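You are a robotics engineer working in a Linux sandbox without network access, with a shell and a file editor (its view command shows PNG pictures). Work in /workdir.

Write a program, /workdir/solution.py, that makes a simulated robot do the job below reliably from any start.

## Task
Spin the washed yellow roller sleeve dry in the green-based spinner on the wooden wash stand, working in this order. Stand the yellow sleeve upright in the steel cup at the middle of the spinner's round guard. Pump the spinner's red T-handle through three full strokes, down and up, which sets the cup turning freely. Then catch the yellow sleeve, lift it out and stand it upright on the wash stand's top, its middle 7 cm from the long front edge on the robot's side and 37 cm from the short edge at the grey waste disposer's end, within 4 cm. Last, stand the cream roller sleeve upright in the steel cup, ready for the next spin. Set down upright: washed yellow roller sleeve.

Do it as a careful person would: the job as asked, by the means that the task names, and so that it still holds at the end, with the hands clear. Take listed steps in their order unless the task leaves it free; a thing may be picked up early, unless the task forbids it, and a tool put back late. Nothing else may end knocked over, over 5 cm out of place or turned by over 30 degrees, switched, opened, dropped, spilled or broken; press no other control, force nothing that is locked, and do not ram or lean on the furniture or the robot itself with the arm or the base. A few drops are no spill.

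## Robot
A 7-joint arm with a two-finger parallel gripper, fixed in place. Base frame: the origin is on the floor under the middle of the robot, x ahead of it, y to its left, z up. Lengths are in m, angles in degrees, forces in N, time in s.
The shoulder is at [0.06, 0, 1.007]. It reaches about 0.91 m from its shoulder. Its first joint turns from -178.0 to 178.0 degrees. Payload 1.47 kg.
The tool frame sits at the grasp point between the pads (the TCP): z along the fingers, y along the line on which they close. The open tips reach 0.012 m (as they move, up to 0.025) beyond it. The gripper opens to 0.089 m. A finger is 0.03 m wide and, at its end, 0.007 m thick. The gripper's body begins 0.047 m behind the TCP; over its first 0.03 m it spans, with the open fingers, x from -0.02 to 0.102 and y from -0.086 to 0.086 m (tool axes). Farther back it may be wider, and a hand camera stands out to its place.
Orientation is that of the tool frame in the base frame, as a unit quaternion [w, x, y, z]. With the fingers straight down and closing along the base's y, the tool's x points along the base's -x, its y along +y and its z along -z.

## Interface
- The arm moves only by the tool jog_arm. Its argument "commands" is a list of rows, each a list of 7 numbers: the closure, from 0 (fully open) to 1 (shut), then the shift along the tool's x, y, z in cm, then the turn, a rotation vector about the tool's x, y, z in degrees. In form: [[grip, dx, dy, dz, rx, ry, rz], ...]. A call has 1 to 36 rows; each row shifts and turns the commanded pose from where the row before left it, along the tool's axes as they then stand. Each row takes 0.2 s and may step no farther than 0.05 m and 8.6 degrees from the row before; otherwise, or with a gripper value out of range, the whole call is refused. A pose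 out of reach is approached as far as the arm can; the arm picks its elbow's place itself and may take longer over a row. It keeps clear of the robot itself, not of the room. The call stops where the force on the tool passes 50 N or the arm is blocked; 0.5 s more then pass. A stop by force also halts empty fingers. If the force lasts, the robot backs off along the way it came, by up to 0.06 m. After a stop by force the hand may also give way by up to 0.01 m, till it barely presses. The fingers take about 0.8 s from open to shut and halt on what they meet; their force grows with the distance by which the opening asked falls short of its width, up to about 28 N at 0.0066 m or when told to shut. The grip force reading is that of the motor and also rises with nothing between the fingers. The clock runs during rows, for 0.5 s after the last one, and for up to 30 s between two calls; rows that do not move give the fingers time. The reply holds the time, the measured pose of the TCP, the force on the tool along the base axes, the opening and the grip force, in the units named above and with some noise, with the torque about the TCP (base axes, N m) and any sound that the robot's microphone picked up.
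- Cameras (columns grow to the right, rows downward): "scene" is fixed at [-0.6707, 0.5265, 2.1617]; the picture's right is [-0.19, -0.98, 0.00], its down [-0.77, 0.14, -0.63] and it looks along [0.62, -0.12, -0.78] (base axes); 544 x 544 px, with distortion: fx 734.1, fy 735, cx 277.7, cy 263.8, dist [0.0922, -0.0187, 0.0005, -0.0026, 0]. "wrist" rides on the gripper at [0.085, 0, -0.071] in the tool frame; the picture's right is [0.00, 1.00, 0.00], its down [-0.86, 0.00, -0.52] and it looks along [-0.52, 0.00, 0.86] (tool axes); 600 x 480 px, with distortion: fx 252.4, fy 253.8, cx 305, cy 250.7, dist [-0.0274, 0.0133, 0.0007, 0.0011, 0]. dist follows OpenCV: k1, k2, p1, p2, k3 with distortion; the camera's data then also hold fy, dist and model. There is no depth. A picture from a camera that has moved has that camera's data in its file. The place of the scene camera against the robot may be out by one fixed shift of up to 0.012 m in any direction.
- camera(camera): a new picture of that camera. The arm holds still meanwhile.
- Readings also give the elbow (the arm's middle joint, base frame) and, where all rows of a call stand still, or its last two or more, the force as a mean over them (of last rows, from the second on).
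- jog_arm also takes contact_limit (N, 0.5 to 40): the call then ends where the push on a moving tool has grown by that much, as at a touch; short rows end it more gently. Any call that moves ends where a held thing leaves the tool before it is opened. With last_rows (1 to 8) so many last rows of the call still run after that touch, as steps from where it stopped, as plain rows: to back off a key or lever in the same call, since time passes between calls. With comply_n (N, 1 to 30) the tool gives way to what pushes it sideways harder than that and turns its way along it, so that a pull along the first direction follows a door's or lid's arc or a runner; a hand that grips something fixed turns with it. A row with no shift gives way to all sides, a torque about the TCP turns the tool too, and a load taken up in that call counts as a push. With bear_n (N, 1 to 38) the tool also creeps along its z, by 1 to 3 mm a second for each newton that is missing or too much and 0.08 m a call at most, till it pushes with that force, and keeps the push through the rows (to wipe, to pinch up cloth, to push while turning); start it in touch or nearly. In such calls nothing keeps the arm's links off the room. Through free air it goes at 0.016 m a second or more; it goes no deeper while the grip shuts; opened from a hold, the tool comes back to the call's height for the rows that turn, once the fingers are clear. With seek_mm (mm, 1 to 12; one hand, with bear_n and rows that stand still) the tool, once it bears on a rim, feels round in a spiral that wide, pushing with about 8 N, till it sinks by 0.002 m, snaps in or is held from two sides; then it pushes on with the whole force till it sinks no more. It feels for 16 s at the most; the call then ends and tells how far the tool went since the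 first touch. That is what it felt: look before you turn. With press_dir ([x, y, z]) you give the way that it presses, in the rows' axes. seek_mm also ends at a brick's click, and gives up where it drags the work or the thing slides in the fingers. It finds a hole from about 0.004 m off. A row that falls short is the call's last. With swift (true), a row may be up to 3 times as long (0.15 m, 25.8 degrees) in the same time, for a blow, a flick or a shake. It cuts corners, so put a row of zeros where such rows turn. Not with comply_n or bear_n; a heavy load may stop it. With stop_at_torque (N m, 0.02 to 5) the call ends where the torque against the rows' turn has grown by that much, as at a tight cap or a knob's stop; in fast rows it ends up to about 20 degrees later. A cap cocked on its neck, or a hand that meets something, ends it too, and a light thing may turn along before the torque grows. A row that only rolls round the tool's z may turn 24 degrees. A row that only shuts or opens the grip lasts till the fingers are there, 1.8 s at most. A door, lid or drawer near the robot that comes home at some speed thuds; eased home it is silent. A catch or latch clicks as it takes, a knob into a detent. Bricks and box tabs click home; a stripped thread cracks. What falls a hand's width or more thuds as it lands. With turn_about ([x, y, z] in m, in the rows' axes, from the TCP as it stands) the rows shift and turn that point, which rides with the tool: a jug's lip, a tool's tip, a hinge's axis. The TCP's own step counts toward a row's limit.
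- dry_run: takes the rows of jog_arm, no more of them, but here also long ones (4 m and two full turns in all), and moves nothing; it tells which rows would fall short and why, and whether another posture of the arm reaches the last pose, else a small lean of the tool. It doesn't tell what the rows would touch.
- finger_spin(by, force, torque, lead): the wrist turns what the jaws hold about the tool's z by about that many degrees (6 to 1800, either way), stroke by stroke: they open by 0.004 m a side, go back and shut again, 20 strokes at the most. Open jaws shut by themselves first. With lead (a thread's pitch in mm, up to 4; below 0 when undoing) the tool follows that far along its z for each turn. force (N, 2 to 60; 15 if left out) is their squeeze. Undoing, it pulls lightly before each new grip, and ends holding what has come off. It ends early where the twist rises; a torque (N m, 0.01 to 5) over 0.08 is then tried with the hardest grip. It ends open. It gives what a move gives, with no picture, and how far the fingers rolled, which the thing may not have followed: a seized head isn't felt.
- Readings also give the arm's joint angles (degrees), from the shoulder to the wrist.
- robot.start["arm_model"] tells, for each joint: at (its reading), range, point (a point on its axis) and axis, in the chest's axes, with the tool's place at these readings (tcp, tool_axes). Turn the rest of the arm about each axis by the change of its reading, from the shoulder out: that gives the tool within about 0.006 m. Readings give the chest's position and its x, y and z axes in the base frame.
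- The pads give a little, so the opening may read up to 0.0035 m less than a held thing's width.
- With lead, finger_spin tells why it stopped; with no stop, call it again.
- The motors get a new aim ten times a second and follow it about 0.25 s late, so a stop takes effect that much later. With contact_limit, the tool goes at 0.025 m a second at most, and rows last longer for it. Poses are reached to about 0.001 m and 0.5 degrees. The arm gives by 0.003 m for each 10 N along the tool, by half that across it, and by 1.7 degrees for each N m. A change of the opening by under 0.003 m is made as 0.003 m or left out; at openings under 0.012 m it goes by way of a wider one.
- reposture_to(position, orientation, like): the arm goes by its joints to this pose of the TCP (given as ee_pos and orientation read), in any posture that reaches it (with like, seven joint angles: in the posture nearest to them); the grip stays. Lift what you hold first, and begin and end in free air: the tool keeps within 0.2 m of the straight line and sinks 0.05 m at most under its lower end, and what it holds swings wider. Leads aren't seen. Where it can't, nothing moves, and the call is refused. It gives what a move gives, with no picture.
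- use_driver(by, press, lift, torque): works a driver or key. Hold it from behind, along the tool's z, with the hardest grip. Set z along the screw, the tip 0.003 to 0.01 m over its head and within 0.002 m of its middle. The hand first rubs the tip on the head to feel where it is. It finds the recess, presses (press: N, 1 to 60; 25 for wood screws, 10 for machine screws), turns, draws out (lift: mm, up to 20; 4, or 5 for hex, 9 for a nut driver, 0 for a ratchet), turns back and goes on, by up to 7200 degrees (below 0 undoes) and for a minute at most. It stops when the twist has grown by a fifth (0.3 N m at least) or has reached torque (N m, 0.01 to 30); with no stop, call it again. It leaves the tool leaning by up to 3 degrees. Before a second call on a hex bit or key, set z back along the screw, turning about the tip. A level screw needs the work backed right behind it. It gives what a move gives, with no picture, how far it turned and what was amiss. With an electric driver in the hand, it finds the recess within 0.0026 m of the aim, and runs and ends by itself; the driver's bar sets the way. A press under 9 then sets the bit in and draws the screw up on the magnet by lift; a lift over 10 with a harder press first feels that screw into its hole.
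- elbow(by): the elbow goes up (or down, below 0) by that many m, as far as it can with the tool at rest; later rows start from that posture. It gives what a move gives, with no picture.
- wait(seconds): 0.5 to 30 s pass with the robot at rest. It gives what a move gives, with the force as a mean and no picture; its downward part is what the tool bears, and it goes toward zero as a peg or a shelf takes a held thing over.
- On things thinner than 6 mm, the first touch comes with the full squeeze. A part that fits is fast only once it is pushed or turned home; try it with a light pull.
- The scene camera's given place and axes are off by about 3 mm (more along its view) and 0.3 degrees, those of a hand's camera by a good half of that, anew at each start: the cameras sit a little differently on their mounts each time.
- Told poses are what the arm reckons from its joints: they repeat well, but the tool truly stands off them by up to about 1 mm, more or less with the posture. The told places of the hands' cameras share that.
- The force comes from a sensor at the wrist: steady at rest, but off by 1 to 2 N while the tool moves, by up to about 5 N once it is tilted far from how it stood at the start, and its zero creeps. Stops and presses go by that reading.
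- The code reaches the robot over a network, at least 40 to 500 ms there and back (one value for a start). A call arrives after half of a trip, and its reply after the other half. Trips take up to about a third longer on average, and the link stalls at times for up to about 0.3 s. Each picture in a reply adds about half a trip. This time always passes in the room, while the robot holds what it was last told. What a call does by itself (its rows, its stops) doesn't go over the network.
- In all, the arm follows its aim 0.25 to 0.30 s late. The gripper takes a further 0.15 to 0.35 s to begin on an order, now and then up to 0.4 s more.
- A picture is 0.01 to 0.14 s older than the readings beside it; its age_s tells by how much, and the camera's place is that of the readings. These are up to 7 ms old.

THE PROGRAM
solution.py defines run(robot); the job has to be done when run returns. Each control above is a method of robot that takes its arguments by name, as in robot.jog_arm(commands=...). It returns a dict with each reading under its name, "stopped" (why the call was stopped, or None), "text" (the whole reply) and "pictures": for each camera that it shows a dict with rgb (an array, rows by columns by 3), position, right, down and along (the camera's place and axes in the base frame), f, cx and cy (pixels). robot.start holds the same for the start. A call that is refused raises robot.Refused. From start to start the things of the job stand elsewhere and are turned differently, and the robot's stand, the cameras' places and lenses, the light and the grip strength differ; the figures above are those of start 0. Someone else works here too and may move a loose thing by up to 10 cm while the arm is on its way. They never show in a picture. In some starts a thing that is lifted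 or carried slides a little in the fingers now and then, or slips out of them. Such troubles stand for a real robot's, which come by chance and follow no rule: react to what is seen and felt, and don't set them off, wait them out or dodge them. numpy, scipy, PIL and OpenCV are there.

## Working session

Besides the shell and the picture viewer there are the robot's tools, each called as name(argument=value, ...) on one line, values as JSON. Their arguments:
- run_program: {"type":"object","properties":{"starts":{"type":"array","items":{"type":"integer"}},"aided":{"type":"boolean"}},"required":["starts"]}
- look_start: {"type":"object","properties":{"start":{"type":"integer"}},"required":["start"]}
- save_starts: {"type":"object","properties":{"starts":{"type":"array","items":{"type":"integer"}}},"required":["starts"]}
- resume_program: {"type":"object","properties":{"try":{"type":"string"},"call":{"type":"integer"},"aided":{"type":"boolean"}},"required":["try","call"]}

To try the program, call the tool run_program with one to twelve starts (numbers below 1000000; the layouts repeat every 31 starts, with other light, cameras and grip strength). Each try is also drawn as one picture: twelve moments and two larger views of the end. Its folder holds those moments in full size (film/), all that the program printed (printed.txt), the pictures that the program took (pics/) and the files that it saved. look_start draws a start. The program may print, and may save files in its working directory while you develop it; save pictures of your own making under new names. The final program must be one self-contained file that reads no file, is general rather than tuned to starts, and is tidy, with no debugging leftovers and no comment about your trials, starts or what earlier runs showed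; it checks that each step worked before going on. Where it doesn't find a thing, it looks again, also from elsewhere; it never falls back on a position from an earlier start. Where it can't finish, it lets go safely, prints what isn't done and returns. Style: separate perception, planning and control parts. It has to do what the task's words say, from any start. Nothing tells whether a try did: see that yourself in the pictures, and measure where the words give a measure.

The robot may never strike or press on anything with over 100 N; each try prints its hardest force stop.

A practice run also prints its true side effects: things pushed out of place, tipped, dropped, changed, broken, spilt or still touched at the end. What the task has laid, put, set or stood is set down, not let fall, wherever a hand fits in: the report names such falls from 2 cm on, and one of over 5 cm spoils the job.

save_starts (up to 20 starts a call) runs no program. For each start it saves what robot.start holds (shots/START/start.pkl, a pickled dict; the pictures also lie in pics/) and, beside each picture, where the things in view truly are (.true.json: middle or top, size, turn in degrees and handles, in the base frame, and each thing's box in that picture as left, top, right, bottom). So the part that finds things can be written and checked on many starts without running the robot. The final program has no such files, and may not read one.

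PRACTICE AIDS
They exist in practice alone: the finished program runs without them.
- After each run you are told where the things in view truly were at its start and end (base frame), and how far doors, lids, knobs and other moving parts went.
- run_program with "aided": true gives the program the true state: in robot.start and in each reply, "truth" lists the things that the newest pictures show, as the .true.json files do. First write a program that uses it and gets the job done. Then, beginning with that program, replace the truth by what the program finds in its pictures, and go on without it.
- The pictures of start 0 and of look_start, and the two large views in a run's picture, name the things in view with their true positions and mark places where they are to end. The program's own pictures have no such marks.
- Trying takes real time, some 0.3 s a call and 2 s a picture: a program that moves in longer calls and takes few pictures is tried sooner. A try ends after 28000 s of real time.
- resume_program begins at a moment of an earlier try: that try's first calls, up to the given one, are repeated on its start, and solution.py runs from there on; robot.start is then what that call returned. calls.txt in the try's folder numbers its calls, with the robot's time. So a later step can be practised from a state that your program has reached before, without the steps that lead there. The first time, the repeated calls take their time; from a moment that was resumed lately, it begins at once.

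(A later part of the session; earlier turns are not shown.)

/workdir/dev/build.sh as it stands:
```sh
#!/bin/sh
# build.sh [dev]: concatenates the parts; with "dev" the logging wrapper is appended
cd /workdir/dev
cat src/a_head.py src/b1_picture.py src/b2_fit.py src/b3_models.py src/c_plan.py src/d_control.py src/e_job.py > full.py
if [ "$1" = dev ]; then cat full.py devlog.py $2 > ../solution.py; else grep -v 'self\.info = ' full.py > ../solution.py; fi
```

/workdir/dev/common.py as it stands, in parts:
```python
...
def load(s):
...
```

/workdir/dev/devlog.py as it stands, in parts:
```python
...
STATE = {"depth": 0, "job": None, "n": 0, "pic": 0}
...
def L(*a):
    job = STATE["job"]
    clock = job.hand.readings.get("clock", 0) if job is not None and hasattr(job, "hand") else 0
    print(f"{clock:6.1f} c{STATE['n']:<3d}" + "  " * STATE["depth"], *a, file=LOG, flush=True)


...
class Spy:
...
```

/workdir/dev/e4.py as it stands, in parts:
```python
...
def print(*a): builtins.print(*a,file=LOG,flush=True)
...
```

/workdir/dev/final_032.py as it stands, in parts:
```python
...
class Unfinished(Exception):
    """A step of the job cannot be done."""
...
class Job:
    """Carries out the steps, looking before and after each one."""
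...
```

run_program(starts=[174,175,176,177,178,179,180,181,182,183,184,185])

```text
start 174: the program ran to its end; ended at 242 s after 173 calls; force stops 0; side effects: none; picture: runs/032_start174/film.png
truly, at the start (base frame, m): washed roller sleeve middle [0.51, 0.041, 1.014], turned -90.0 degrees; roller spinner plunger middle [0.66, -0.04, 1.122], slid to -0.0 (shut 0.0, open 0.08); wash stand top top [0.68, -0.14, 0.9], turned -90.0 degrees; roller sleeve middle [0.52, 0.215, 1.014], turned -63.0 degrees; water heater thermostat middle [0.615, 0.12, 1.405], turned to 0.0 degrees (shut 0.0, open 160.0)
truly, at the end (base frame, m): washed roller sleeve middle [0.55, -0.17, 1.014], turned 136.0 degrees; roller spinner cup top [0.66, 0.11, 0.952], turned 144.0 degrees; roller spinner plunger middle [0.66, -0.04, 1.122], slid to -0.0 (shut 0.0, open 0.08); wash stand top top [0.68, -0.14, 0.9], turned -90.0 degrees; roller sleeve middle [0.657, 0.111, 1.066], turned -95.0 degrees; water heater switch middle [0.621, -0.05, 1.415], turned to -7.0 degrees (shut -7.0, open 7.0); waste disposer reset button middle [0.62, -0.345, 1.162], slid to -0.0 (shut 0.0, open 0.003); water heater thermostat middle [0.615, 0.12, 1.405], turned to 0.0 degrees (shut 0.0, open 160.0)
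truly, parts that move: roller spinner plunger slides from 0 (shut) to 80 (open) mm: -0 at the start, -0 to 80 on the way, -0 at the end; water heater thermostat turns from 0 (shut) to 160 (open) degrees: 0 at the start, 0 to 0 on the way, 0 at the end; water heater switch turns from -7 (shut) to 7 (open) degrees: -7 at the start, -7 to -7 on the way, -7 at the end; water heater inlet valve turns from 90 (shut) to 0 (open) degrees: 90 at the start, 90 to 90 on the way, 90 at the end; roller spinner spindle turns from 0 (shut) to 360 (open) degrees: 0 at the start, -0.1 to 7435.2 on the way, 7434.4 at the end; waste disposer reset button slides from 0 (shut) to 3 (open) mm: -0 at the start, -0 to -0 on the way, -0 at the end; waste disposer shaft turns from 0 (shut) to 360 (open) degrees: 0 at the start, 0 to 0 on the way, 0 at the end; waste disposer switch turns from -7 (shut) to 7 (open) degrees: -7 at the start, -7 to -7 on the way, -7 at the end
Done: the yellow sleeve is spun and stands on the wash stand, the cream one stands in the cup.

start 175: the program ran to its end; ended at 193 s after 119 calls; force stops 0; side effects: none; picture: runs/032_start175/film.png
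truly, at the start (base frame, m): washed roller sleeve middle [0.529, -0.123, 1.014], turned -133.0 degrees; roller spinner plunger middle [0.66, -0.04, 1.122], slid to -0.0 (shut 0.0, open 0.08); wash stand top top [0.68, -0.14, 0.9], turned -90.0 degrees; roller sleeve middle [0.52, 0.133, 1.014], turned -129.0 degrees; water heater switch middle [0.621, -0.05, 1.415], turned to -7.0 degrees (shut -7.0, open 7.0); water heater thermostat middle [0.615, 0.12, 1.405], turned to 0.0 degrees (shut 0.0, open 160.0)
truly, at the end (base frame, m): washed roller sleeve middle [0.55, -0.171, 1.014], turned 143.0 degrees; roller spinner plunger middle [0.66, -0.04, 1.122], slid to -0.0 (shut 0.0, open 0.08); wash stand top top [0.68, -0.14, 0.9], turned -90.0 degrees; roller sleeve middle [0.66, 0.11, 1.066], turned -133.0 degrees; water heater switch middle [0.621, -0.05, 1.415], turned to -7.0 degrees (shut -7.0, open 7.0); water heater thermostat middle [0.615, 0.12, 1.405], turned to 0.0 degrees (shut 0.0, open 160.0); water heater inlet valve middle [0.818, 0.106, 1.23], turned to 90.0 degrees (shut 90.0, open 0.0)
truly, parts that move: roller spinner plunger slides from 0 (shut) to 80 (open) mm: -0 at the start, -0 to 80 on the way, -0 at the end; water heater switch turns from -7 (shut) to 7 (open) degrees: -7 at the start, -7 to -7 on the way, -7 at the end; water heater thermostat turns from 0 (shut) to 160 (open) degrees: 0 at the start, 0 to 0 on the way, 0 at the end; water heater inlet valve turns from 90 (shut) to 0 (open) degrees: 90 at the start, 90 to 90 on the way, 90 at the end; roller spinner spindle turns from 0 (shut) to 360 (open) degrees: 0 at the start, 0 to 7537.8 on the way, 7537.7 at the end; waste disposer reset button slides from 0 (shut) to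 3 (open) mm: -0 at the start, -0 to -0 on the way, -0 at the end; waste disposer shaft turns from 0 (shut) to 360 (open) degrees: 0 at the start, 0 to 0 on the way, 0 at the end; waste disposer switch turns from -7 (shut) to 7 (open) degrees: -7 at the start, -7 to -7 on the way, -7 at the end
Done: the yellow sleeve is spun and stands on the wash stand, the cream one stands in the cup.

start 176: the program ran to its end; ended at 276 s after 240 calls; force stops 0; side effects: none; picture: runs/032_start176/film.png
truly, at the start (base frame, m): washed roller sleeve middle [0.364, 0.413, 1.014], turned 150.0 degrees; roller spinner plunger middle [0.24, 0.56, 1.122], slid to -0.0 (shut 0.0, open 0.08); wash stand top top [0.34, 0.58, 0.9], turned 0.0 degrees; roller sleeve middle [0.073, 0.409, 1.014], turned -156.0 degrees
truly, at the end (base frame, m): washed roller sleeve middle [0.37, 0.45, 1.014], turned 81.0 degrees; roller spinner cup top [0.09, 0.56, 0.952], turned -54.0 degrees; roller spinner plunger middle [0.24, 0.56, 1.122], slid to -0.0 (shut 0.0, open 0.08); wash stand top top [0.34, 0.58, 0.9], turned 0.0 degrees; roller sleeve middle [0.093, 0.561, 1.066], turned 163.0 degrees; water heater thermostat middle [0.08, 0.515, 1.405], turned to 0.0 degrees (shut 0.0, open 160.0); water heater switch middle [0.25, 0.521, 1.415], turned to -7.0 degrees (shut -7.0, open 7.0)
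truly, parts that move: roller spinner plunger slides from 0 (shut) to 80 (open) mm: -0 at the start, -0 to 80 on the way, -0 at the end; water heater switch turns from -7 (shut) to 7 (open) degrees: -7 at the start, -7 to -7 on the way, -7 at the end; water heater thermostat turns from 0 (shut) to 160 (open) degrees: 0 at the start, 0 to 0 on the way, 0 at the end; roller spinner spindle turns from 0 (shut) to 360 (open) degrees: 0 at the start, 0 to 7508.7 on the way, 7506.2 at the end; water heater inlet valve turns from 90 (shut) to 0 (open) degrees: 90 at the start, 90 to 90 on the way, 90 at the end; waste disposer reset button slides from 0 (shut) to 3 (open) mm: -0 at the start, -0 to -0 on the way, -0 at the end; waste disposer shaft turns from 0 (shut) to 360 (open) degrees: 0 at the start, 0 to 0 on the way, 0 at the end; waste disposer switch turns from -7 (shut) to 7 (open) degrees: -7 at the start, -7 to -7 on the way, -7 at the end
Done: the yellow sleeve is spun and stands on the wash stand, the cream one stands in the cup.

start 177: the program ran to its end; ended at 271 s after 156 calls; force stops 0; side effects: none; picture: runs/032_start177/film.png
truly, at the start (base frame, m): washed roller sleeve middle [0.266, 0.371, 1.014], turned 65.0 degrees; roller spinner cup top [0.177, 0.615, 0.952], turned -45.0 degrees; roller spinner plunger middle [0.283, 0.509, 1.122], slid to -0.0 (shut 0.0, open 0.08); wash stand top top [0.368, 0.453, 0.9], turned -45.0 degrees; roller sleeve middle [0.173, 0.417, 1.014], turned 175.0 degrees; water heater switch middle [0.262, 0.475, 1.415], turned to -7.0 degrees (shut -7.0, open 7.0); waste disposer reset button middle [0.47, 0.265, 1.162], slid to -0.0 (shut 0.0, open 0.003); water heater thermostat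 middle [0.138, 0.59, 1.405], turned to 0.0 degrees (shut 0.0, open 160.0)
truly, at the end (base frame, m): washed roller sleeve middle [0.298, 0.342, 1.014], turned 173.0 degrees; roller spinner plunger middle [0.283, 0.509, 1.122], slid to -0.0 (shut 0.0, open 0.08); wash stand top top [0.368, 0.453, 0.9], turned -45.0 degrees; roller sleeve middle [0.177, 0.616, 1.066], turned -123.0 degrees; water heater switch middle [0.262, 0.475, 1.415], turned to -7.0 degrees (shut -7.0, open 7.0); water heater thermostat middle [0.138, 0.59, 1.405], turned to 0.0 degrees (shut 0.0, open 160.0); waste disposer reset button middle [0.47, 0.265, 1.162], slid to -0.0 (shut 0.0, open 0.003); water heater inlet valve middle [0.29, 0.724, 1.23], turned to 90.0 degrees (shut 90.0, open 0.0); roller spinner spindle middle [0.177, 0.615, 0.97], turned to 7714.6 degrees (shut 0.0, open 360.0)
truly, parts that move: roller spinner plunger slides from 0 (shut) to 80 (open) mm: -0 at the start, -0 to 80 on the way, -0 at the end; water heater switch turns from -7 (shut) to 7 (open) degrees: -7 at the start, -7 to -7 on the way, -7 at the end; waste disposer reset button slides from 0 (shut) to 3 (open) mm: -0 at the start, -0 to -0 on the way, -0 at the end; water heater thermostat turns from 0 (shut) to 160 (open) degrees: 0 at the start, 0 to 0 on the way, 0 at the end; water heater inlet valve turns from 90 (shut) to 0 (open) degrees: 90 at the start, 90 to 90 on the way, 90 at the end; roller spinner spindle turns from 0 (shut) to 360 (open) degrees: 0 at the start, -2.8 to 7714.8 on the way, 7714.6 at the end; waste disposer shaft turns from 0 (shut) to 360 (open) degrees: 0 at the start, 0 to 0 on the way, 0 at the end; waste disposer switch turns from -7 (shut) to 7 (open) degrees: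 -7 at the start, -7 to -7 on the way, -7 at the end
Trying again: the arm has no clear way.
Trying again: the cream sleeve is not where it was seen.
Done: the yellow sleeve is spun and stands on the wash stand, the cream one stands in the cup.

start 178: the program ran to its end; ended at 194 s after 121 calls; force stops 0; side effects: none; picture: runs/032_start178/film.png
truly, at the start (base frame, m): washed roller sleeve middle [0.561, 0.163, 1.014], turned -90.0 degrees; roller spinner cup top [0.459, 0.474, 0.952], turned -45.0 degrees; roller spinner plunger middle [0.566, 0.368, 1.122], slid to -0.0 (shut 0.0, open 0.08); wash stand top top [0.65, 0.311, 0.9], turned -45.0 degrees; roller sleeve middle [0.439, 0.301, 1.014], turned -45.0 degrees; water heater thermostat middle [0.42, 0.449, 1.405], turned to 0.0 degrees (shut 0.0, open 160.0); water heater switch middle [0.545, 0.334, 1.415], turned to -7.0 degrees (shut -7.0, open 7.0)
truly, at the end (base frame, m): washed roller sleeve middle [0.58, 0.198, 1.014], turned -47.0 degrees; roller spinner plunger middle [0.566, 0.368, 1.122], slid to -0.0 (shut 0.0, open 0.08); wash stand top top [0.65, 0.311, 0.9], turned -45.0 degrees; roller sleeve middle [0.46, 0.473, 1.066], turned -58.0 degrees; water heater switch middle [0.545, 0.334, 1.415], turned to -7.0 degrees (shut -7.0, open 7.0); water heater thermostat middle [0.42, 0.449, 1.405], turned to 0.0 degrees (shut 0.0, open 160.0)
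truly, parts that move: roller spinner plunger slides from 0 (shut) to 80 (open) mm: -0 at the start, -0 to 80 on the way, -0 at the end; water heater thermostat turns from 0 (shut) to 160 (open) degrees: 0 at the start, 0 to 0 on the way, 0 at the end; water heater switch turns from -7 (shut) to 7 (open) degrees: -7 at the start, -7 to -7 on the way, -7 at the end; water heater inlet valve turns from 90 (shut) to 0 (open) degrees: 90 at the start, 90 to 90 on the way, 90 at the end; roller spinner spindle turns from 0 (shut) to 360 (open) degrees: 0 at the start, 0 to 7216.1 on the way, 7214.4 at the end; waste disposer reset button slides from 0 (shut) to 3 (open) mm: -0 at the start, -0 to -0 on the way, -0 at the end; waste disposer shaft turns from 0 (shut) to 360 (open) degrees: 0 at the start, 0 to 0 on the way, 0 at the end; waste disposer switch turns from -7 (shut) to 7 (open) degrees: -7 at the start, -7 to -7 on the way, -7 at the end
Done: the yellow sleeve is spun and stands on the wash stand, the cream one stands in the cup.

start 179: the program ran to its end; ended at 190 s after 130 calls; force stops 0; side effects: none; picture: runs/032_start179/film.png
truly, at the start (base frame, m): washed roller sleeve middle [0.304, 0.405, 1.014], turned -16.0 degrees; roller spinner plunger middle [0.24, 0.56, 1.122], slid to -0.0 (shut 0.0, open 0.08); wash stand top top [0.34, 0.58, 0.9], turned 0.0 degrees; roller sleeve middle [0.186, 0.418, 1.014], turned 85.0 degrees
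truly, at the end (base frame, m): washed roller sleeve middle [0.371, 0.449, 1.014], turned 84.0 degrees; roller spinner plunger middle [0.24, 0.56, 1.122], slid to -0.0 (shut 0.0, open 0.08); wash stand top top [0.34, 0.58, 0.9], turned 0.0 degrees; roller sleeve middle [0.091, 0.56, 1.066], turned 86.0 degrees; water heater switch middle [0.25, 0.521, 1.415], turned to -7.0 degrees (shut -7.0, open 7.0); water heater thermostat middle [0.08, 0.515, 1.405], turned to 0.0 degrees (shut 0.0, open 160.0); waste disposer reset button middle [0.545, 0.52, 1.162], slid to -0.0 (shut 0.0, open 0.003)
truly, parts that move: roller spinner plunger slides from 0 (shut) to 80 (open) mm: -0 at the start, -0 to 80 on the way, -0 at the end; water heater switch turns from -7 (shut) to 7 (open) degrees: -7 at the start, -7 to -7 on the way, -7 at the end; water heater thermostat turns from 0 (shut) to 160 (open) degrees: 0 at the start, 0 to 0 on the way, 0 at the end; roller spinner spindle turns from 0 (shut) to 360 (open) degrees: 0 at the start, 0 to 7351.1 on the way, 7351.1 at the end; waste disposer reset button slides from 0 (shut) to 3 (open) mm: -0 at the start, -0 to -0 on the way, -0 at the end; waste disposer shaft turns from 0 (shut) to 360 (open) degrees: 0 at the start, 0 to 0 on the way, 0 at the end; waste disposer switch turns from -7 (shut) to 7 (open) degrees: -7 at the start, -7 to -7 on the way, -7 at the end; water heater inlet valve turns from 90 (shut) to 0 (open) degrees: 90 at the start, 90 to 90 on the way, 90 at the end
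Done: the yellow sleeve is spun and stands on the wash stand, the cream one stands in the cup.

start 180: the program ran to its end; ended at 234 s after 122 calls; force stops 0; side effects: none; picture: runs/032_start180/film.png
truly, at the start (base frame, m): washed roller sleeve middle [0.517, -0.112, 1.014], turned -53.0 degrees; roller spinner cup top [0.66, 0.16, 0.952], turned -90.0 degrees; roller spinner plunger middle [0.66, 0.01, 1.122], slid to -0.0 (shut 0.0, open 0.08); wash stand top top [0.68, -0.09, 0.9], turned -90.0 degrees; roller sleeve middle [0.512, 0.076, 1.014], turned 0.0 degrees; water heater switch middle [0.621, 0.0, 1.415], turned to -7.0 degrees (shut -7.0, open 7.0); water heater thermostat middle [0.615, 0.17, 1.405], turned to 0.0 degrees (shut 0.0, open 160.0)
truly, at the end (base frame, m): washed roller sleeve middle [0.548, -0.118, 1.014], turned 65.0 degrees; roller spinner plunger middle [0.66, 0.01, 1.122], slid to -0.0 (shut 0.0, open 0.08); wash stand top top [0.68, -0.09, 0.9], turned -90.0 degrees; roller sleeve middle [0.659, 0.162, 1.066], turned -5.0 degrees; water heater switch middle [0.621, 0.0, 1.415], turned to -7.0 degrees (shut -7.0, open 7.0); water heater thermostat middle [0.615, 0.17, 1.405], turned to 0.0 degrees (shut 0.0, open 160.0)
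truly, parts that move: roller spinner plunger slides from 0 (shut) to 80 (open) mm: -0 at the start, -0 to 80 on the way, -0 at the end; water heater switch turns from -7 (shut) to 7 (open) degrees: -7 at the start, -7 to -7 on the way, -7 at the end; water heater thermostat turns from 0 (shut) to 160 (open) degrees: 0 at the start, 0 to 0 on the way, 0 at the end; water heater inlet valve turns from 90 (shut) to 0 (open) degrees: 90 at the start, 90 to 90 on the way, 90 at the end; roller spinner spindle turns from 0 (shut) to 360 (open) degrees: 0 at the start, -0.1 to 7308.4 on the way, 7308.4 at the end; waste disposer reset button slides from 0 (shut) to 3 (open) mm: -0 at the start, -0 to -0 on the way, -0 at the end; waste disposer shaft turns from 0 (shut) to 360 (open) degrees: 0 at the start, 0 to 0 on the way, 0 at the end; waste disposer switch turns from -7 (shut) to 7 (open) degrees: -7 at the start, -7 to -7 on the way, -7 at the end
Done: the yellow sleeve is spun and stands on the wash stand, the cream one stands in the cup.

start 181: the program ran to its end; ended at 239 s after 128 calls; force stops 0; side effects: none; picture: runs/032_start181/film.png
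truly, at the start (base frame, m): washed roller sleeve middle [0.554, 0.231, 1.014], turned -176.0 degrees; roller spinner plunger middle [0.566, 0.368, 1.122], slid to -0.0 (shut 0.0, open 0.08); wash stand top top [0.65, 0.311, 0.9], turned -45.0 degrees; roller sleeve middle [0.455, 0.279, 1.014], turned -10.0 degrees; water heater thermostat middle [0.42, 0.449, 1.405], turned to 0.0 degrees (shut 0.0, open 160.0); water heater switch middle [0.545, 0.334, 1.415], turned to -7.0 degrees (shut -7.0, open 7.0)
truly, at the end (base frame, m): washed roller sleeve middle [0.586, 0.191, 1.014], turned 133.0 degrees; roller spinner plunger middle [0.566, 0.368, 1.122], slid to -0.0 (shut 0.0, open 0.08); wash stand top top [0.65, 0.311, 0.9], turned -45.0 degrees; roller sleeve middle [0.46, 0.476, 1.066], turned -30.0 degrees; water heater switch middle [0.545, 0.334, 1.415], turned to -7.0 degrees (shut -7.0, open 7.0); waste disposer reset button middle [0.753, 0.124, 1.162], slid to -0.0 (shut 0.0, open 0.003); water heater thermostat middle [0.42, 0.449, 1.405], turned to 0.0 degrees (shut 0.0, open 160.0); hex crank wrench middle [0.616, 0.084, 0.907], turned -45.0 degrees
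truly, parts that move: roller spinner plunger slides from 0 (shut) to 80 (open) mm: -0 at the start, -0 to 80 on the way, -0 at the end; water heater thermostat turns from 0 (shut) to 160 (open) degrees: 0 at the start, 0 to 0 on the way, 0 at the end; water heater switch turns from -7 (shut) to 7 (open) degrees: -7 at the start, -7 to -7 on the way, -7 at the end; roller spinner spindle turns from 0 (shut) to 360 (open) degrees: 0 at the start, 0 to 7155.4 on the way, 7155.3 at the end; waste disposer reset button slides from 0 (shut) to 3 (open) mm: -0 at the start, -0 to -0 on the way, -0 at the end; waste disposer shaft turns from 0 (shut) to 360 (open) degrees: 0 at the start, 0 to 0 on the way, 0 at the end; waste disposer switch turns from -7 (shut) to 7 (open) degrees: -7 at the start, -7 to -7 on the way, -7 at the end; water heater inlet valve turns from 90 (shut) to 0 (open) degrees: 90 at the start, 90 to 90 on the way, 90 at the end
Done: the yellow sleeve is spun and stands on the wash stand, the cream one stands in the cup.

start 182: the program ran to its end; ended at 224 s after 153 calls; force stops 0; side effects: none; picture: runs/032_start182/film.png
truly, at the start (base frame, m): washed roller sleeve middle [0.343, 0.344, 1.014], turned 115.0 degrees; roller spinner cup top [0.247, 0.615, 0.952], turned -45.0 degrees; roller spinner plunger middle [0.353, 0.509, 1.122], slid to -0.0 (shut 0.0, open 0.08); wash stand top top [0.438, 0.453, 0.9], turned -45.0 degrees; roller sleeve middle [0.168, 0.496, 1.014], turned 7.0 degrees; water heater switch middle [0.333, 0.475, 1.415], turned to -7.0 degrees (shut -7.0, open 7.0)
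truly, at the end (base frame, m): washed roller sleeve middle [0.366, 0.35, 1.014], turned 133.0 degrees; roller spinner plunger middle [0.353, 0.509, 1.122], slid to -0.0 (shut 0.0, open 0.08); wash stand top top [0.438, 0.453, 0.9], turned -45.0 degrees; roller sleeve middle [0.246, 0.616, 1.066], turned -4.0 degrees; waste disposer reset button middle [0.541, 0.265, 1.162], slid to -0.0 (shut 0.0, open 0.003); water heater switch middle [0.333, 0.475, 1.415], turned to -7.0 degrees (shut -7.0, open 7.0); hex crank wrench middle [0.404, 0.225, 0.907], turned -45.0 degrees
truly, parts that move: roller spinner plunger slides from 0 (shut) to 80 (open) mm: -0 at the start, -0 to 80 on the way, -0 at the end; water heater switch turns from -7 (shut) to 7 (open) degrees: -7 at the start, -7 to -7 on the way, -7 at the end; water heater thermostat turns from 0 (shut) to 160 (open) degrees: 0 at the start, 0 to 0 on the way, 0 at the end; waste disposer reset button slides from 0 (shut) to 3 (open) mm: -0 at the start, -0 to -0 on the way, -0 at the end; water heater inlet valve turns from 90 (shut) to 0 (open) degrees: 90 at the start, 90 to 90 on the way, 90 at the end; roller spinner spindle turns from 0 (shut) to 360 (open) degrees: 0 at the start, -0.7 to 6941.8 on the way, 6941.5 at the end; waste disposer shaft turns from 0 (shut) to 360 (open) degrees: 0 at the start, 0 to 0 on the way, 0 at the end; waste disposer switch turns from -7 (shut) to 7 (open) degrees: -7 at the start, -7 to -7 on the way, -7 at the end
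Trying again: the sleeve slipped out of the fingers.
Done: the yellow sleeve is spun and stands on the wash stand, the cream one stands in the cup.

start 183: the program ran to its end; ended at 223 s after 127 calls; force stops 0; side effects: none; picture: runs/032_start183/film.png
truly, at the start (base frame, m): washed roller sleeve middle [0.569, -0.18, 1.014], turned 65.0 degrees; roller spinner plunger middle [0.71, -0.04, 1.122], slid to -0.0 (shut 0.0, open 0.08); wash stand top top [0.73, -0.14, 0.9], turned -90.0 degrees; roller sleeve middle [0.556, -0.039, 1.014], turned -70.0 degrees
truly, at the end (base frame, m): washed roller sleeve middle [0.601, -0.169, 1.014], turned 83.0 degrees; roller spinner cup top [0.71, 0.11, 0.952], turned -43.0 degrees; roller spinner plunger middle [0.71, -0.04, 1.122], slid to -0.0 (shut 0.0, open 0.08); wash stand top top [0.73, -0.14, 0.9], turned -90.0 degrees; roller sleeve middle [0.712, 0.111, 1.066], turned -70.0 degrees; water heater thermostat middle [0.665, 0.12, 1.405], turned to 0.0 degrees (shut 0.0, open 160.0); water heater switch middle [0.671, -0.05, 1.415], turned to -7.0 degrees (shut -7.0, open 7.0); water heater inlet valve middle [0.868, 0.106, 1.23], turned to 90.0 degrees (shut 90.0, open 0.0); roller spinner spindle middle [0.71, 0.11, 0.97], turned to 7247.1 degrees (shut 0.0, open 360.0)
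truly, parts that move: roller spinner plunger slides from 0 (shut) to 80 (open) mm: -0 at the start, -0 to 80 on the way, -0 at the end; water heater switch turns from -7 (shut) to 7 (open) degrees: -7 at the start, -7 to -7 on the way, -7 at the end; water heater thermostat turns from 0 (shut) to 160 (open) degrees: 0 at the start, 0 to 0 on the way, 0 at the end; roller spinner spindle turns from 0 (shut) to 360 (open) degrees: 0 at the start, -1.8 to 7247.7 on the way, 7247.1 at the end; water heater inlet valve turns from 90 (shut) to 0 (open) degrees: 90 at the start, 90 to 90 on the way, 90 at the end; waste disposer reset button slides from 0 (shut) to 3 (open) mm: -0 at the start, -0 to -0 on the way, -0 at the end; waste disposer shaft turns from 0 (shut) to 360 (open) degrees: 0 at the start, 0 to 0 on the way, 0 at the end; waste disposer switch turns from -7 (shut) to 7 (open) degrees: -7 at the start, -7 to -7 on the way, -7 at the end
Done: the yellow sleeve is spun and stands on the wash stand, the cream one stands in the cup.

start 184: the program ran to its end; ended at 186 s after 119 calls; force stops 0; side effects: none; picture: runs/032_start184/film.png
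truly, at the start (base frame, m): washed roller sleeve middle [0.315, 0.208, 1.014], turned 116.0 degrees; roller spinner plunger middle [0.495, 0.226, 1.122], slid to -0.0 (shut 0.0, open 0.08); wash stand top top [0.58, 0.17, 0.9], turned -45.0 degrees; roller sleeve middle [0.204, 0.326, 1.014], turned -45.0 degrees; water heater switch middle [0.475, 0.192, 1.415], turned to -7.0 degrees (shut -7.0, open 7.0); water heater thermostat middle [0.35, 0.308, 1.405], turned to 0.0 degrees (shut 0.0, open 160.0); waste disposer reset button middle [0.682, -0.017, 1.162], slid to -0.0 (shut 0.0, open 0.003)
truly, at the end (base frame, m): washed roller sleeve middle [0.509, 0.058, 1.014], turned 136.0 degrees; roller spinner plunger middle [0.495, 0.226, 1.122], slid to -0.0 (shut 0.0, open 0.08); wash stand top top [0.58, 0.17, 0.9], turned -45.0 degrees; roller sleeve middle [0.387, 0.332, 1.066], turned -52.0 degrees; water heater switch middle [0.475, 0.192, 1.415], turned to -7.0 degrees (shut -7.0, open 7.0); water heater thermostat middle [0.35, 0.308, 1.405], turned to 0.0 degrees (shut 0.0, open 160.0)
truly, parts that move: roller spinner plunger slides from 0 (shut) to 80 (open) mm: -0 at the start, -0 to 80 on the way, -0 at the end; water heater switch turns from -7 (shut) to 7 (open) degrees: -7 at the start, -7 to -7 on the way, -7 at the end; water heater thermostat turns from 0 (shut) to 160 (open) degrees: 0 at the start, 0 to 0 on the way, 0 at the end; waste disposer reset button slides from 0 (shut) to 3 (open) mm: -0 at the start, -0 to -0 on the way, -0 at the end; water heater inlet valve turns from 90 (shut) to 0 (open) degrees: 90 at the start, 90 to 90 on the way, 90 at the end; roller spinner spindle turns from 0 (shut) to 360 (open) degrees: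 0 at the start, 0 to 7574.2 on the way, 7573.4 at the end; waste disposer shaft turns from 0 (shut) to 360 (open) degrees: 0 at the start, 0 to 0 on the way, 0 at the end; waste disposer switch turns from -7 (shut) to 7 (open) degrees: -7 at the start, -7 to -7 on the way, -7 at the end
Done: the yellow sleeve is spun and stands on the wash stand, the cream one stands in the cup.

start 185: the program ran to its end; ended at 240 s after 165 calls; force stops 0; side effects: none; picture: runs/032_start185/film.png
truly, at the start (base frame, m): washed roller sleeve middle [0.388, -0.404, 1.014], turned -67.0 degrees; roller spinner plunger middle [0.438, -0.566, 1.122], slid to -0.0 (shut 0.0, open 0.08); wash stand top top [0.382, -0.651, 0.9], turned -135.0 degrees; roller sleeve middle [0.46, -0.332, 1.014], turned 100.0 degrees
truly, at the end (base frame, m): washed roller sleeve middle [0.271, -0.581, 1.014], turned 122.0 degrees; roller spinner plunger middle [0.438, -0.566, 1.122], slid to -0.0 (shut 0.0, open 0.08); wash stand top top [0.382, -0.651, 0.9], turned -135.0 degrees; roller sleeve middle [0.545, -0.46, 1.066], turned 57.0 degrees; water heater switch middle [0.404, -0.546, 1.415], turned to -7.0 degrees (shut -7.0, open 7.0); water heater thermostat middle [0.52, -0.421, 1.405], turned to 0.0 degrees (shut 0.0, open 160.0); waste disposer reset button middle [0.194, -0.753, 1.162], slid to -0.0 (shut 0.0, open 0.003)
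truly, parts that move: roller spinner plunger slides from 0 (shut) to 80 (open) mm: -0 at the start, -0 to 80 on the way, -0 at the end; water heater switch turns from -7 (shut) to 7 (open) degrees: -7 at the start, -7 to -7 on the way, -7 at the end; water heater thermostat turns from 0 (shut) to 160 (open) degrees: 0 at the start, 0 to 0 on the way, 0 at the end; water heater inlet valve turns from 90 (shut) to 0 (open) degrees: 90 at the start, 90 to 90 on the way, 90 at the end; roller spinner spindle turns from 0 (shut) to 360 (open) degrees: 0 at the start, 0 to 7432.9 on the way, 7431.8 at the end; waste disposer reset button slides from 0 (shut) to 3 (open) mm: -0 at the start, -0 to -0 on the way, -0 at the end; waste disposer shaft turns from 0 (shut) to 360 (open) degrees: 0 at the start, 0 to 0 on the way, 0 at the end; waste disposer switch turns from -7 (shut) to 7 (open) degrees: -7 at the start, -7 to -7 on the way, -7 at the end
Done: the yellow sleeve is spun and stands on the wash stand, the cream one stands in the cup.
```

```bash
cd /workdir; python - <<'EOF'
import numpy as np
D={174:([.68,-.14],-90,[.55,-.17],[.657,.111]),175:([.68,-.14],-90,[.55,-.171],[.66,.11]),176:([.34,.58],0,[.37,.45],[.093,.561]),177:([.368,.453],-45,[.298,.342],[.177,.616]),178:([.65,.311],-45,[.58,.198],[.46,.473]),179:([.34,.58],0,[.371,.449],[.091,.56]),180:([.68,-.09],-90,[.548,-.118],[.659,.162]),181:([.65,.311],-45,[.586,.191],[.46,.476]),182:([.438,.453],-45,[.366,.35],[.246,.616]),183:([.73,-.14],-90,[.601,-.169],[.712,.111]),184:([.58,.17],-45,[.509,.058],[.387,.332]),185:([.382,-.651],-135,[.271,-.581],[.545,-.46])}
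for s,(t,y,a,b) in D.items():
    y=np.radians(y);R=np.array([[np.cos(y),-np.sin(y)],[np.sin(y),np.cos(y)]])
    p=R.T@(np.array(a)-t);q=R.T@(np.array(b)-t)
    print(s,'front %.1f cm, end %.1f cm, miss %.1f cm; cream off cup %.1f mm'%(100*(p[1]+.2),100*(.4-p[0]),100*np.linalg.norm(p-[.03,-.13]),1000*np.linalg.norm(q-[-.25,-.02])))
EOF
ls runs/032_start177/pics | head -40 | tr '\n' ' '; echo; head -40 runs/032_start177/calls.txt | cut -c1-120
```

```text
174 front 7.0 cm, end 37.0 cm, miss 0.0 cm; cream off cup 3.2 mm
175 front 7.0 cm, end 36.9 cm, miss 0.1 cm; cream off cup 0.0 mm
176 front 7.0 cm, end 37.0 cm, miss 0.0 cm; cream off cup 3.2 mm
177 front 7.2 cm, end 37.1 cm, miss 0.2 cm; cream off cup 0.4 mm
178 front 7.1 cm, end 37.0 cm, miss 0.1 cm; cream off cup 1.1 mm
179 front 6.9 cm, end 36.9 cm, miss 0.1 cm; cream off cup 1.0 mm
180 front 6.8 cm, end 37.2 cm, miss 0.3 cm; cream off cup 2.2 mm
181 front 7.0 cm, end 36.0 cm, miss 1.0 cm; cream off cup 2.5 mm
182 front 7.6 cm, end 37.8 cm, miss 1.0 cm; cream off cup 1.1 mm
183 front 7.1 cm, end 37.1 cm, miss 0.1 cm; cream off cup 2.2 mm
184 front 7.1 cm, end 37.1 cm, miss 0.1 cm; cream off cup 2.2 mm
185 front 7.2 cm, end 37.1 cm, miss 0.2 cm; cream off cup 0.4 mm
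000_scene.json 000_scene.png 000_wrist.json 000_wrist.png 002_wrist.json 002_wrist.png 007_wrist.json 007_wrist.png 009_wrist.json 009_wrist.png 012_wrist.json 012_wrist.png 015_wrist.json 015_wrist.png 019_wrist.json 019_wrist.png 022_wrist.json 022_wrist.png 025_wrist.json 025_wrist.png 026_wrist.json 026_wrist.png 027_wrist.json 027_wrist.png 029_wrist.json 029_wrist.png 030_wrist.json 030_wrist.png 032_wrist.json 032_wrist.png 035_wrist.json 035_wrist.png 037_wrist.json 037_wrist.png 040_wrist.json 040_wrist.png 043_wrist.json 043_wrist.png 045_wrist.json 045_wrist.png 
1 4.6 s jog_arm
2 4.8 s camera
3 8.5 s jog_arm
4 13.7 s jog_arm
5 13.9 s camera
6 16.3 s jog_arm
7 16.5 s camera
8 20.1 s jog_arm
9 20.3 s camera
10 31.3 s jog_arm
11 31.5 s camera
12 36.4 s jog_arm
13 39.7 s jog_arm
14 39.9 s camera
15 42.6 s jog_arm
16 42.9 s camera
17 44.1 s jog_arm
18 47.1 s jog_arm
19 47.3 s camera
20 47.6 s camera
21 47.9 s camera
22 48.2 s camera
23 48.5 s camera
24 50.4 s jog_arm
25 50.6 s camera
26 54.0 s jog_arm
27 54.2 s camera
28 57.7 s jog_arm
29 57.9 s camera
30 60.3 s jog_arm
31 60.5 s camera
32 66.2 s jog_arm
33 66.5 s camera
34 69.2 s jog_arm
35 69.4 s camera
36 72.8 s jog_arm
37 73.0 s camera
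38 76.2 s jog_arm
39 78.5 s jog_arm
40 81.2 s jog_arm
```

View /workdir/runs/032_start177/film.png

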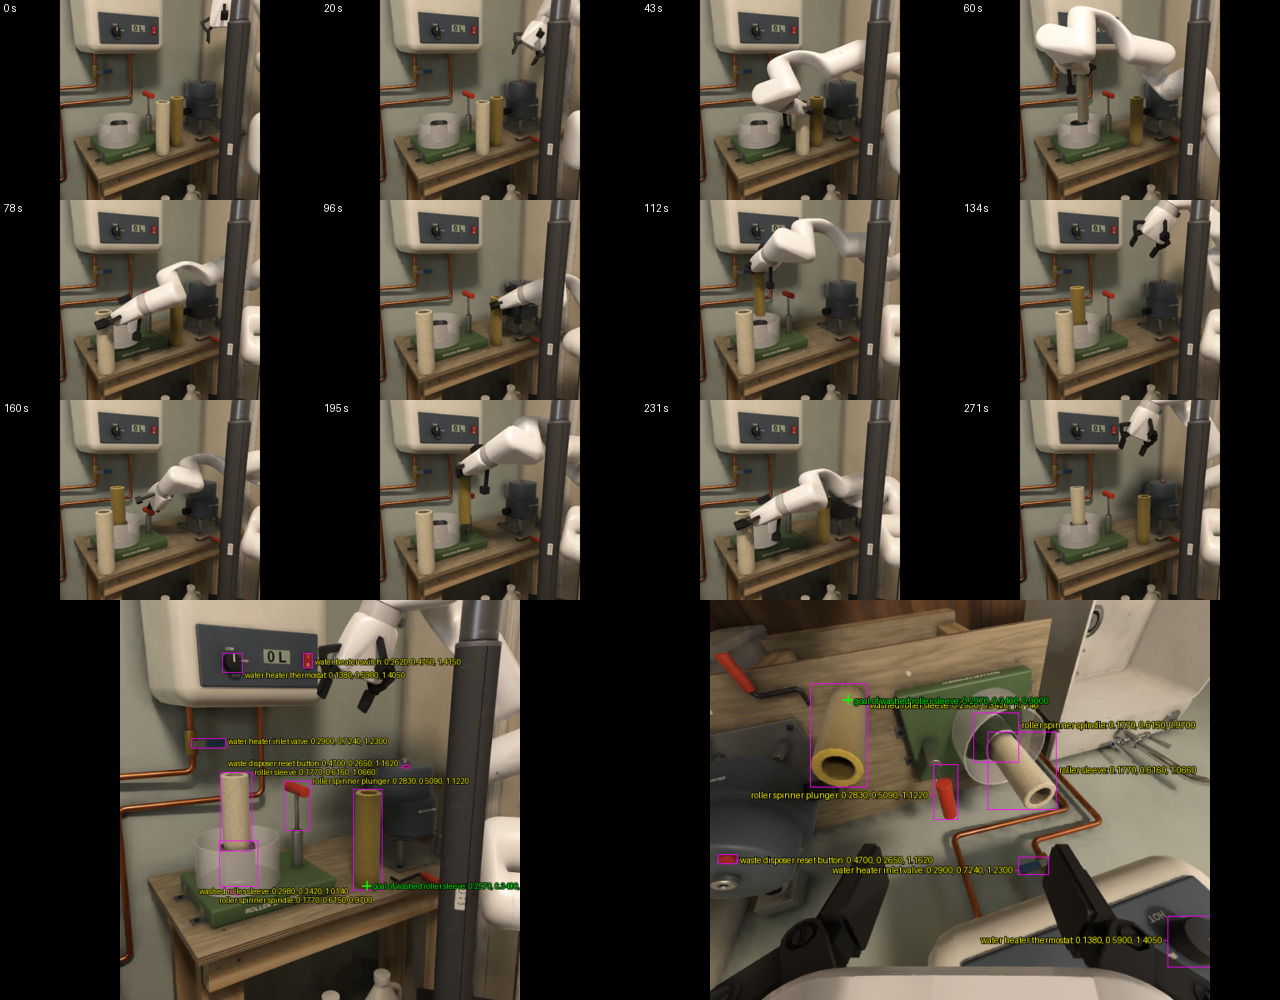

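View /workdir/runs/032_start182/film.png

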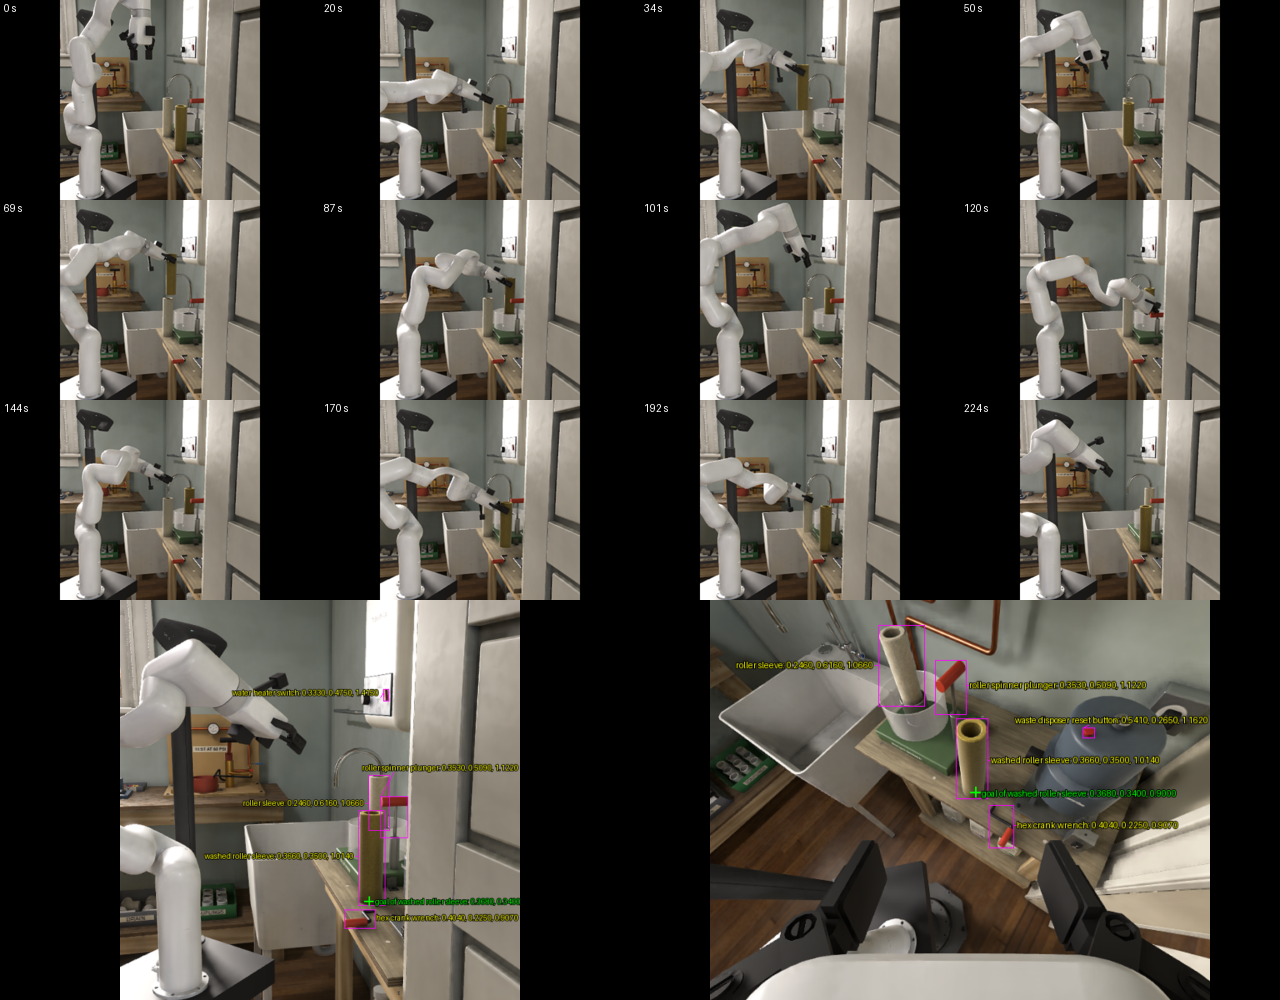

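```bash
cd /workdir; sed -n '10,60p' runs/032_start182/calls.txt | tr '\n' ';'; echo; python - <<'EOF'
import glob,json,cv2,numpy as np
d='/workdir/runs/032_start182/pics/'
fs=sorted(glob.glob(d+'*_wrist.png'))
ims=[]
for i,f in enumerate(fs[:34]):
    j=json.load(open(f[:-3]+'json'))
    print(i,f[-13:-10],np.round(j['position'],3),end=' | ')
EOF
```

```text
10 20.2 s jog_arm;11 20.3 s camera;12 22.8 s jog_arm;13 22.8 s camera;14 23.9 s jog_arm;15 26.1 s jog_arm;16 26.1 s camera;17 26.2 s camera;18 26.3 s camera;19 26.4 s camera;20 26.5 s camera;21 28.1 s jog_arm;22 28.2 s camera;23 30.4 s jog_arm;24 30.5 s camera;25 33.9 s jog_arm;26 34.0 s camera;27 36.5 s jog_arm;28 36.6 s camera;29 37.3 s camera;30 37.4 s camera;31 37.5 s camera;32 37.6 s camera;33 37.7 s camera;34 39.3 s jog_arm;35 41.7 s jog_arm;36 44.8 s jog_arm;37 44.8 s camera;38 49.9 s jog_arm;39 54.5 s jog_arm;40 54.5 s camera;41 57.0 s jog_arm;42 57.0 s camera;43 58.1 s jog_arm;44 60.3 s jog_arm;45 60.3 s camera;46 60.4 s camera;47 60.5 s camera;48 60.6 s camera;49 60.7 s camera;50 62.4 s jog_arm;51 62.4 s camera;52 66.3 s jog_arm;53 66.4 s camera;54 69.4 s jog_arm;55 69.5 s camera;56 72.7 s jog_arm;57 72.7 s camera;58 75.5 s jog_arm;59 75.5 s camera;60 78.6 s jog_arm;
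0 000 [0.227 0.064 1.443] | 1 002 [0.219 0.104 1.423] | 2 005 [0.074 0.428 1.314] | 3 007 [0.123 0.412 1.319] | 4 010 [0.106 0.132 1.442] | 5 014 [0.232 0.205 1.12 ] | 6 016 [0.278 0.261 1.047] | 7 020 [0.277 0.26  1.049] | 8 021 [0.277 0.26  1.048] | 9 022 [0.277 0.26  1.048] | 10 023 [0.277 0.26  1.048] | 11 024 [0.277 0.26  1.048] | 12 026 [0.277 0.26  1.077] | 13 028 [0.276 0.259 1.109] | 14 031 [0.144 0.287 1.252] | 15 033 [0.137 0.348 1.252] | 16 034 [0.137 0.348 1.252] | 17 035 [0.137 0.348 1.252] | 18 036 [0.137 0.348 1.252] | 19 037 [0.137 0.348 1.252] | 20 038 [0.137 0.348 1.252] | 21 044 [0.178 0.258 1.347] | 22 048 [0.147 0.218 1.134] | 23 051 [0.191 0.284 1.048] | 24 054 [0.191 0.286 1.049] | 25 055 [0.191 0.286 1.049] | 26 056 [0.191 0.286 1.049] | 27 057 [0.191 0.286 1.049] | 28 058 [0.191 0.286 1.049] | 29 061 [0.191 0.286 1.078] | 30 063 [0.189 0.285 1.303] | 31 066 [0.132 0.397 1.303] | 32 068 [0.165 0.43  1.303] | 33 071 [0.166 0.43  1.212] | 
```

```bash
cd /workdir; python - <<'EOF'
import glob,json,cv2,numpy as np
d='/workdir/runs/032_start182/pics/'
fs=sorted(glob.glob(d+'*_wrist.png'))
ims=[]
for i in (11,12,13,14,15,20,21,22):
    im=cv2.resize(cv2.imread(fs[i]),None,fx=.66,fy=.66,interpolation=cv2.INTER_AREA)
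    cv2.putText(im,str(i),(8,24),0,.8,(0,255,0),2); ims.append(im)
cv2.imwrite('dev/o.png',np.vstack([np.hstack(ims[:4]),np.hstack(ims[4:])]))
EOF
ls runs/032_start182/film; cat runs/032_start182/printed.txt
```

```text
00_0s.png
01_20s.png
02_34s.png
03_50s.png
04_69s.png
05_87s.png
06_101s.png
07_120s.png
08_144s.png
09_170s.png
10_192s.png
11_224s.png
Trying again: the sleeve slipped out of the fingers.
Done: the yellow sleeve is spun and stands on the wash stand, the cream one stands in the cup.
```

View /workdir/dev/o.png

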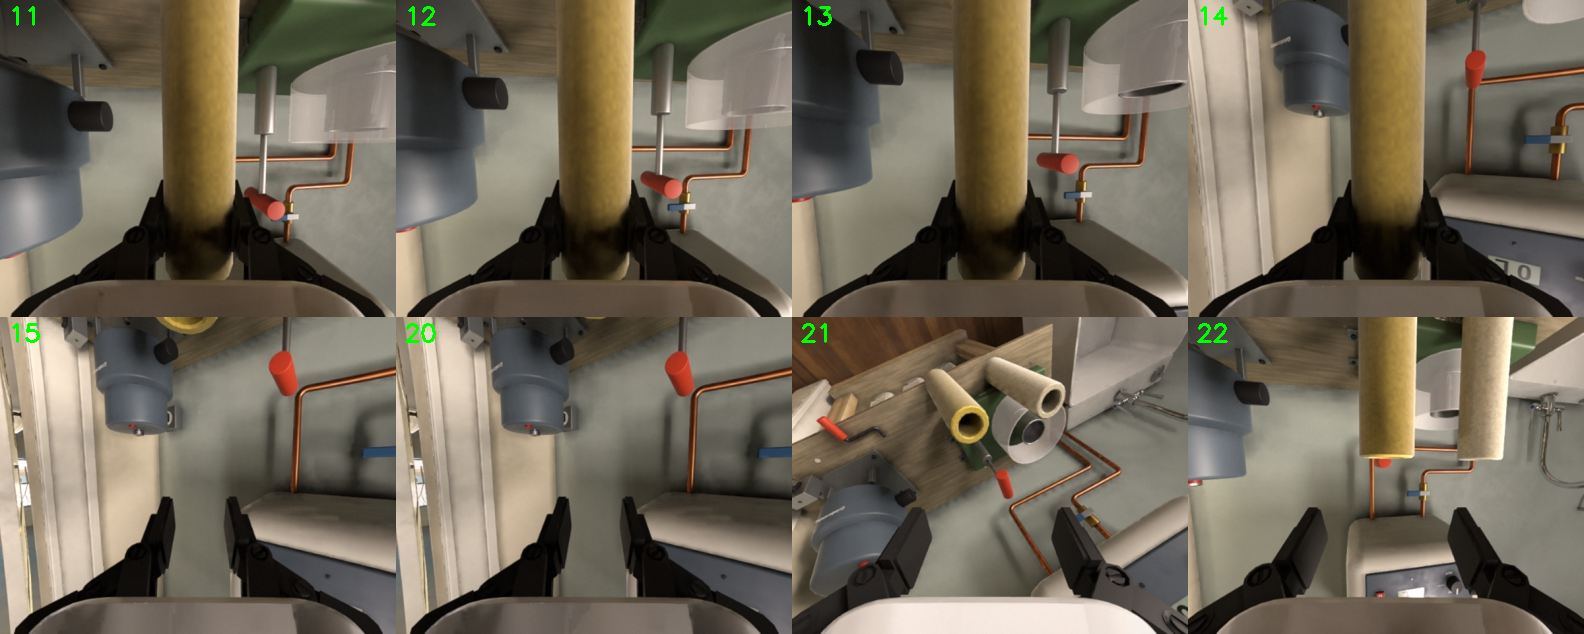

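```bash
cd /workdir/dev; cat > x3.py <<'EOF'


_jog = Spy.jog_arm
def jog_arm(self, **k):
    r = _jog(self, **k)
    if STATE["job"] is not None and STATE["job"].held is not None:
        L("   reading", len(k["commands"]), r["stopped"], "gap", r["finger_gap"], "sq", r["finger_force"], "F", r["force"], [x for x in r["text"].split("\n") if "thud" in x])
    return r
Spy.jog_arm = jog_arm
def _stop(self):
    raise Unfinished("experiment over")
Job.pump = _stop
EOF
./build.sh dev x3.py
```

```text
(no output)
```

run_program(starts=[182], aided=true)

```text
start 182: the program ran to its end; ended at 63 s after 41 calls; force stops 0; side effects: none; picture: runs/033_start182/film.png
truly, at the start (base frame, m): washed roller sleeve middle [0.343, 0.344, 1.014], turned 115.0 degrees; roller spinner cup top [0.247, 0.615, 0.952], turned -45.0 degrees; roller spinner plunger middle [0.353, 0.509, 1.122], slid to -0.0 (shut 0.0, open 0.08); wash stand top top [0.438, 0.453, 0.9], turned -45.0 degrees; roller sleeve middle [0.168, 0.496, 1.014], turned 7.0 degrees; water heater switch middle [0.333, 0.475, 1.415], turned to -7.0 degrees (shut -7.0, open 7.0)
truly, at the end (base frame, m): washed roller sleeve middle [0.246, 0.616, 1.066], turned 137.0 degrees; roller spinner cup top [0.247, 0.615, 0.952], turned -45.0 degrees; roller spinner plunger middle [0.353, 0.509, 1.122], slid to -0.0 (shut 0.0, open 0.08); wash stand top top [0.438, 0.453, 0.9], turned -45.0 degrees; roller sleeve middle [0.168, 0.496, 1.014], turned 7.0 degrees; water heater switch middle [0.333, 0.475, 1.415], turned to -7.0 degrees (shut -7.0, open 7.0); water heater thermostat middle [0.208, 0.59, 1.405], turned to 0.0 degrees (shut 0.0, open 160.0); waste disposer reset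 button middle [0.541, 0.265, 1.162], slid to -0.0 (shut 0.0, open 0.003)
truly, parts that move: roller spinner plunger slides from 0 (shut) to 80 (open) mm: -0 at the start, -0 to -0 on the way, -0 at the end; water heater switch turns from -7 (shut) to 7 (open) degrees: -7 at the start, -7 to -7 on the way, -7 at the end; water heater thermostat turns from 0 (shut) to 160 (open) degrees: 0 at the start, 0 to 0 on the way, 0 at the end; waste disposer reset button slides from 0 (shut) to 3 (open) mm: -0 at the start, -0 to -0 on the way, -0 at the end; water heater inlet valve turns from 90 (shut) to 0 (open) degrees: 90 at the start, 90 to 90 on the way, 90 at the end; roller spinner spindle turns from 0 (shut) to 360 (open) degrees: 0 at the start, 0 to 0.1 on the way, 0.1 at the end; waste disposer shaft turns from 0 (shut) to 360 (open) degrees: 0 at the start, 0 to 0 on the way, 0 at the end; waste disposer switch turns from -7 (shut) to 7 (open) degrees: -7 at the start, -7 to -7 on the way, -7 at the end
Stopped, as experiment over. Not done: pumping three strokes; standing the yellow sleeve on the wash stand; standing the cream sleeve in the cup; checking that the yellow sleeve is still in its place.
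```

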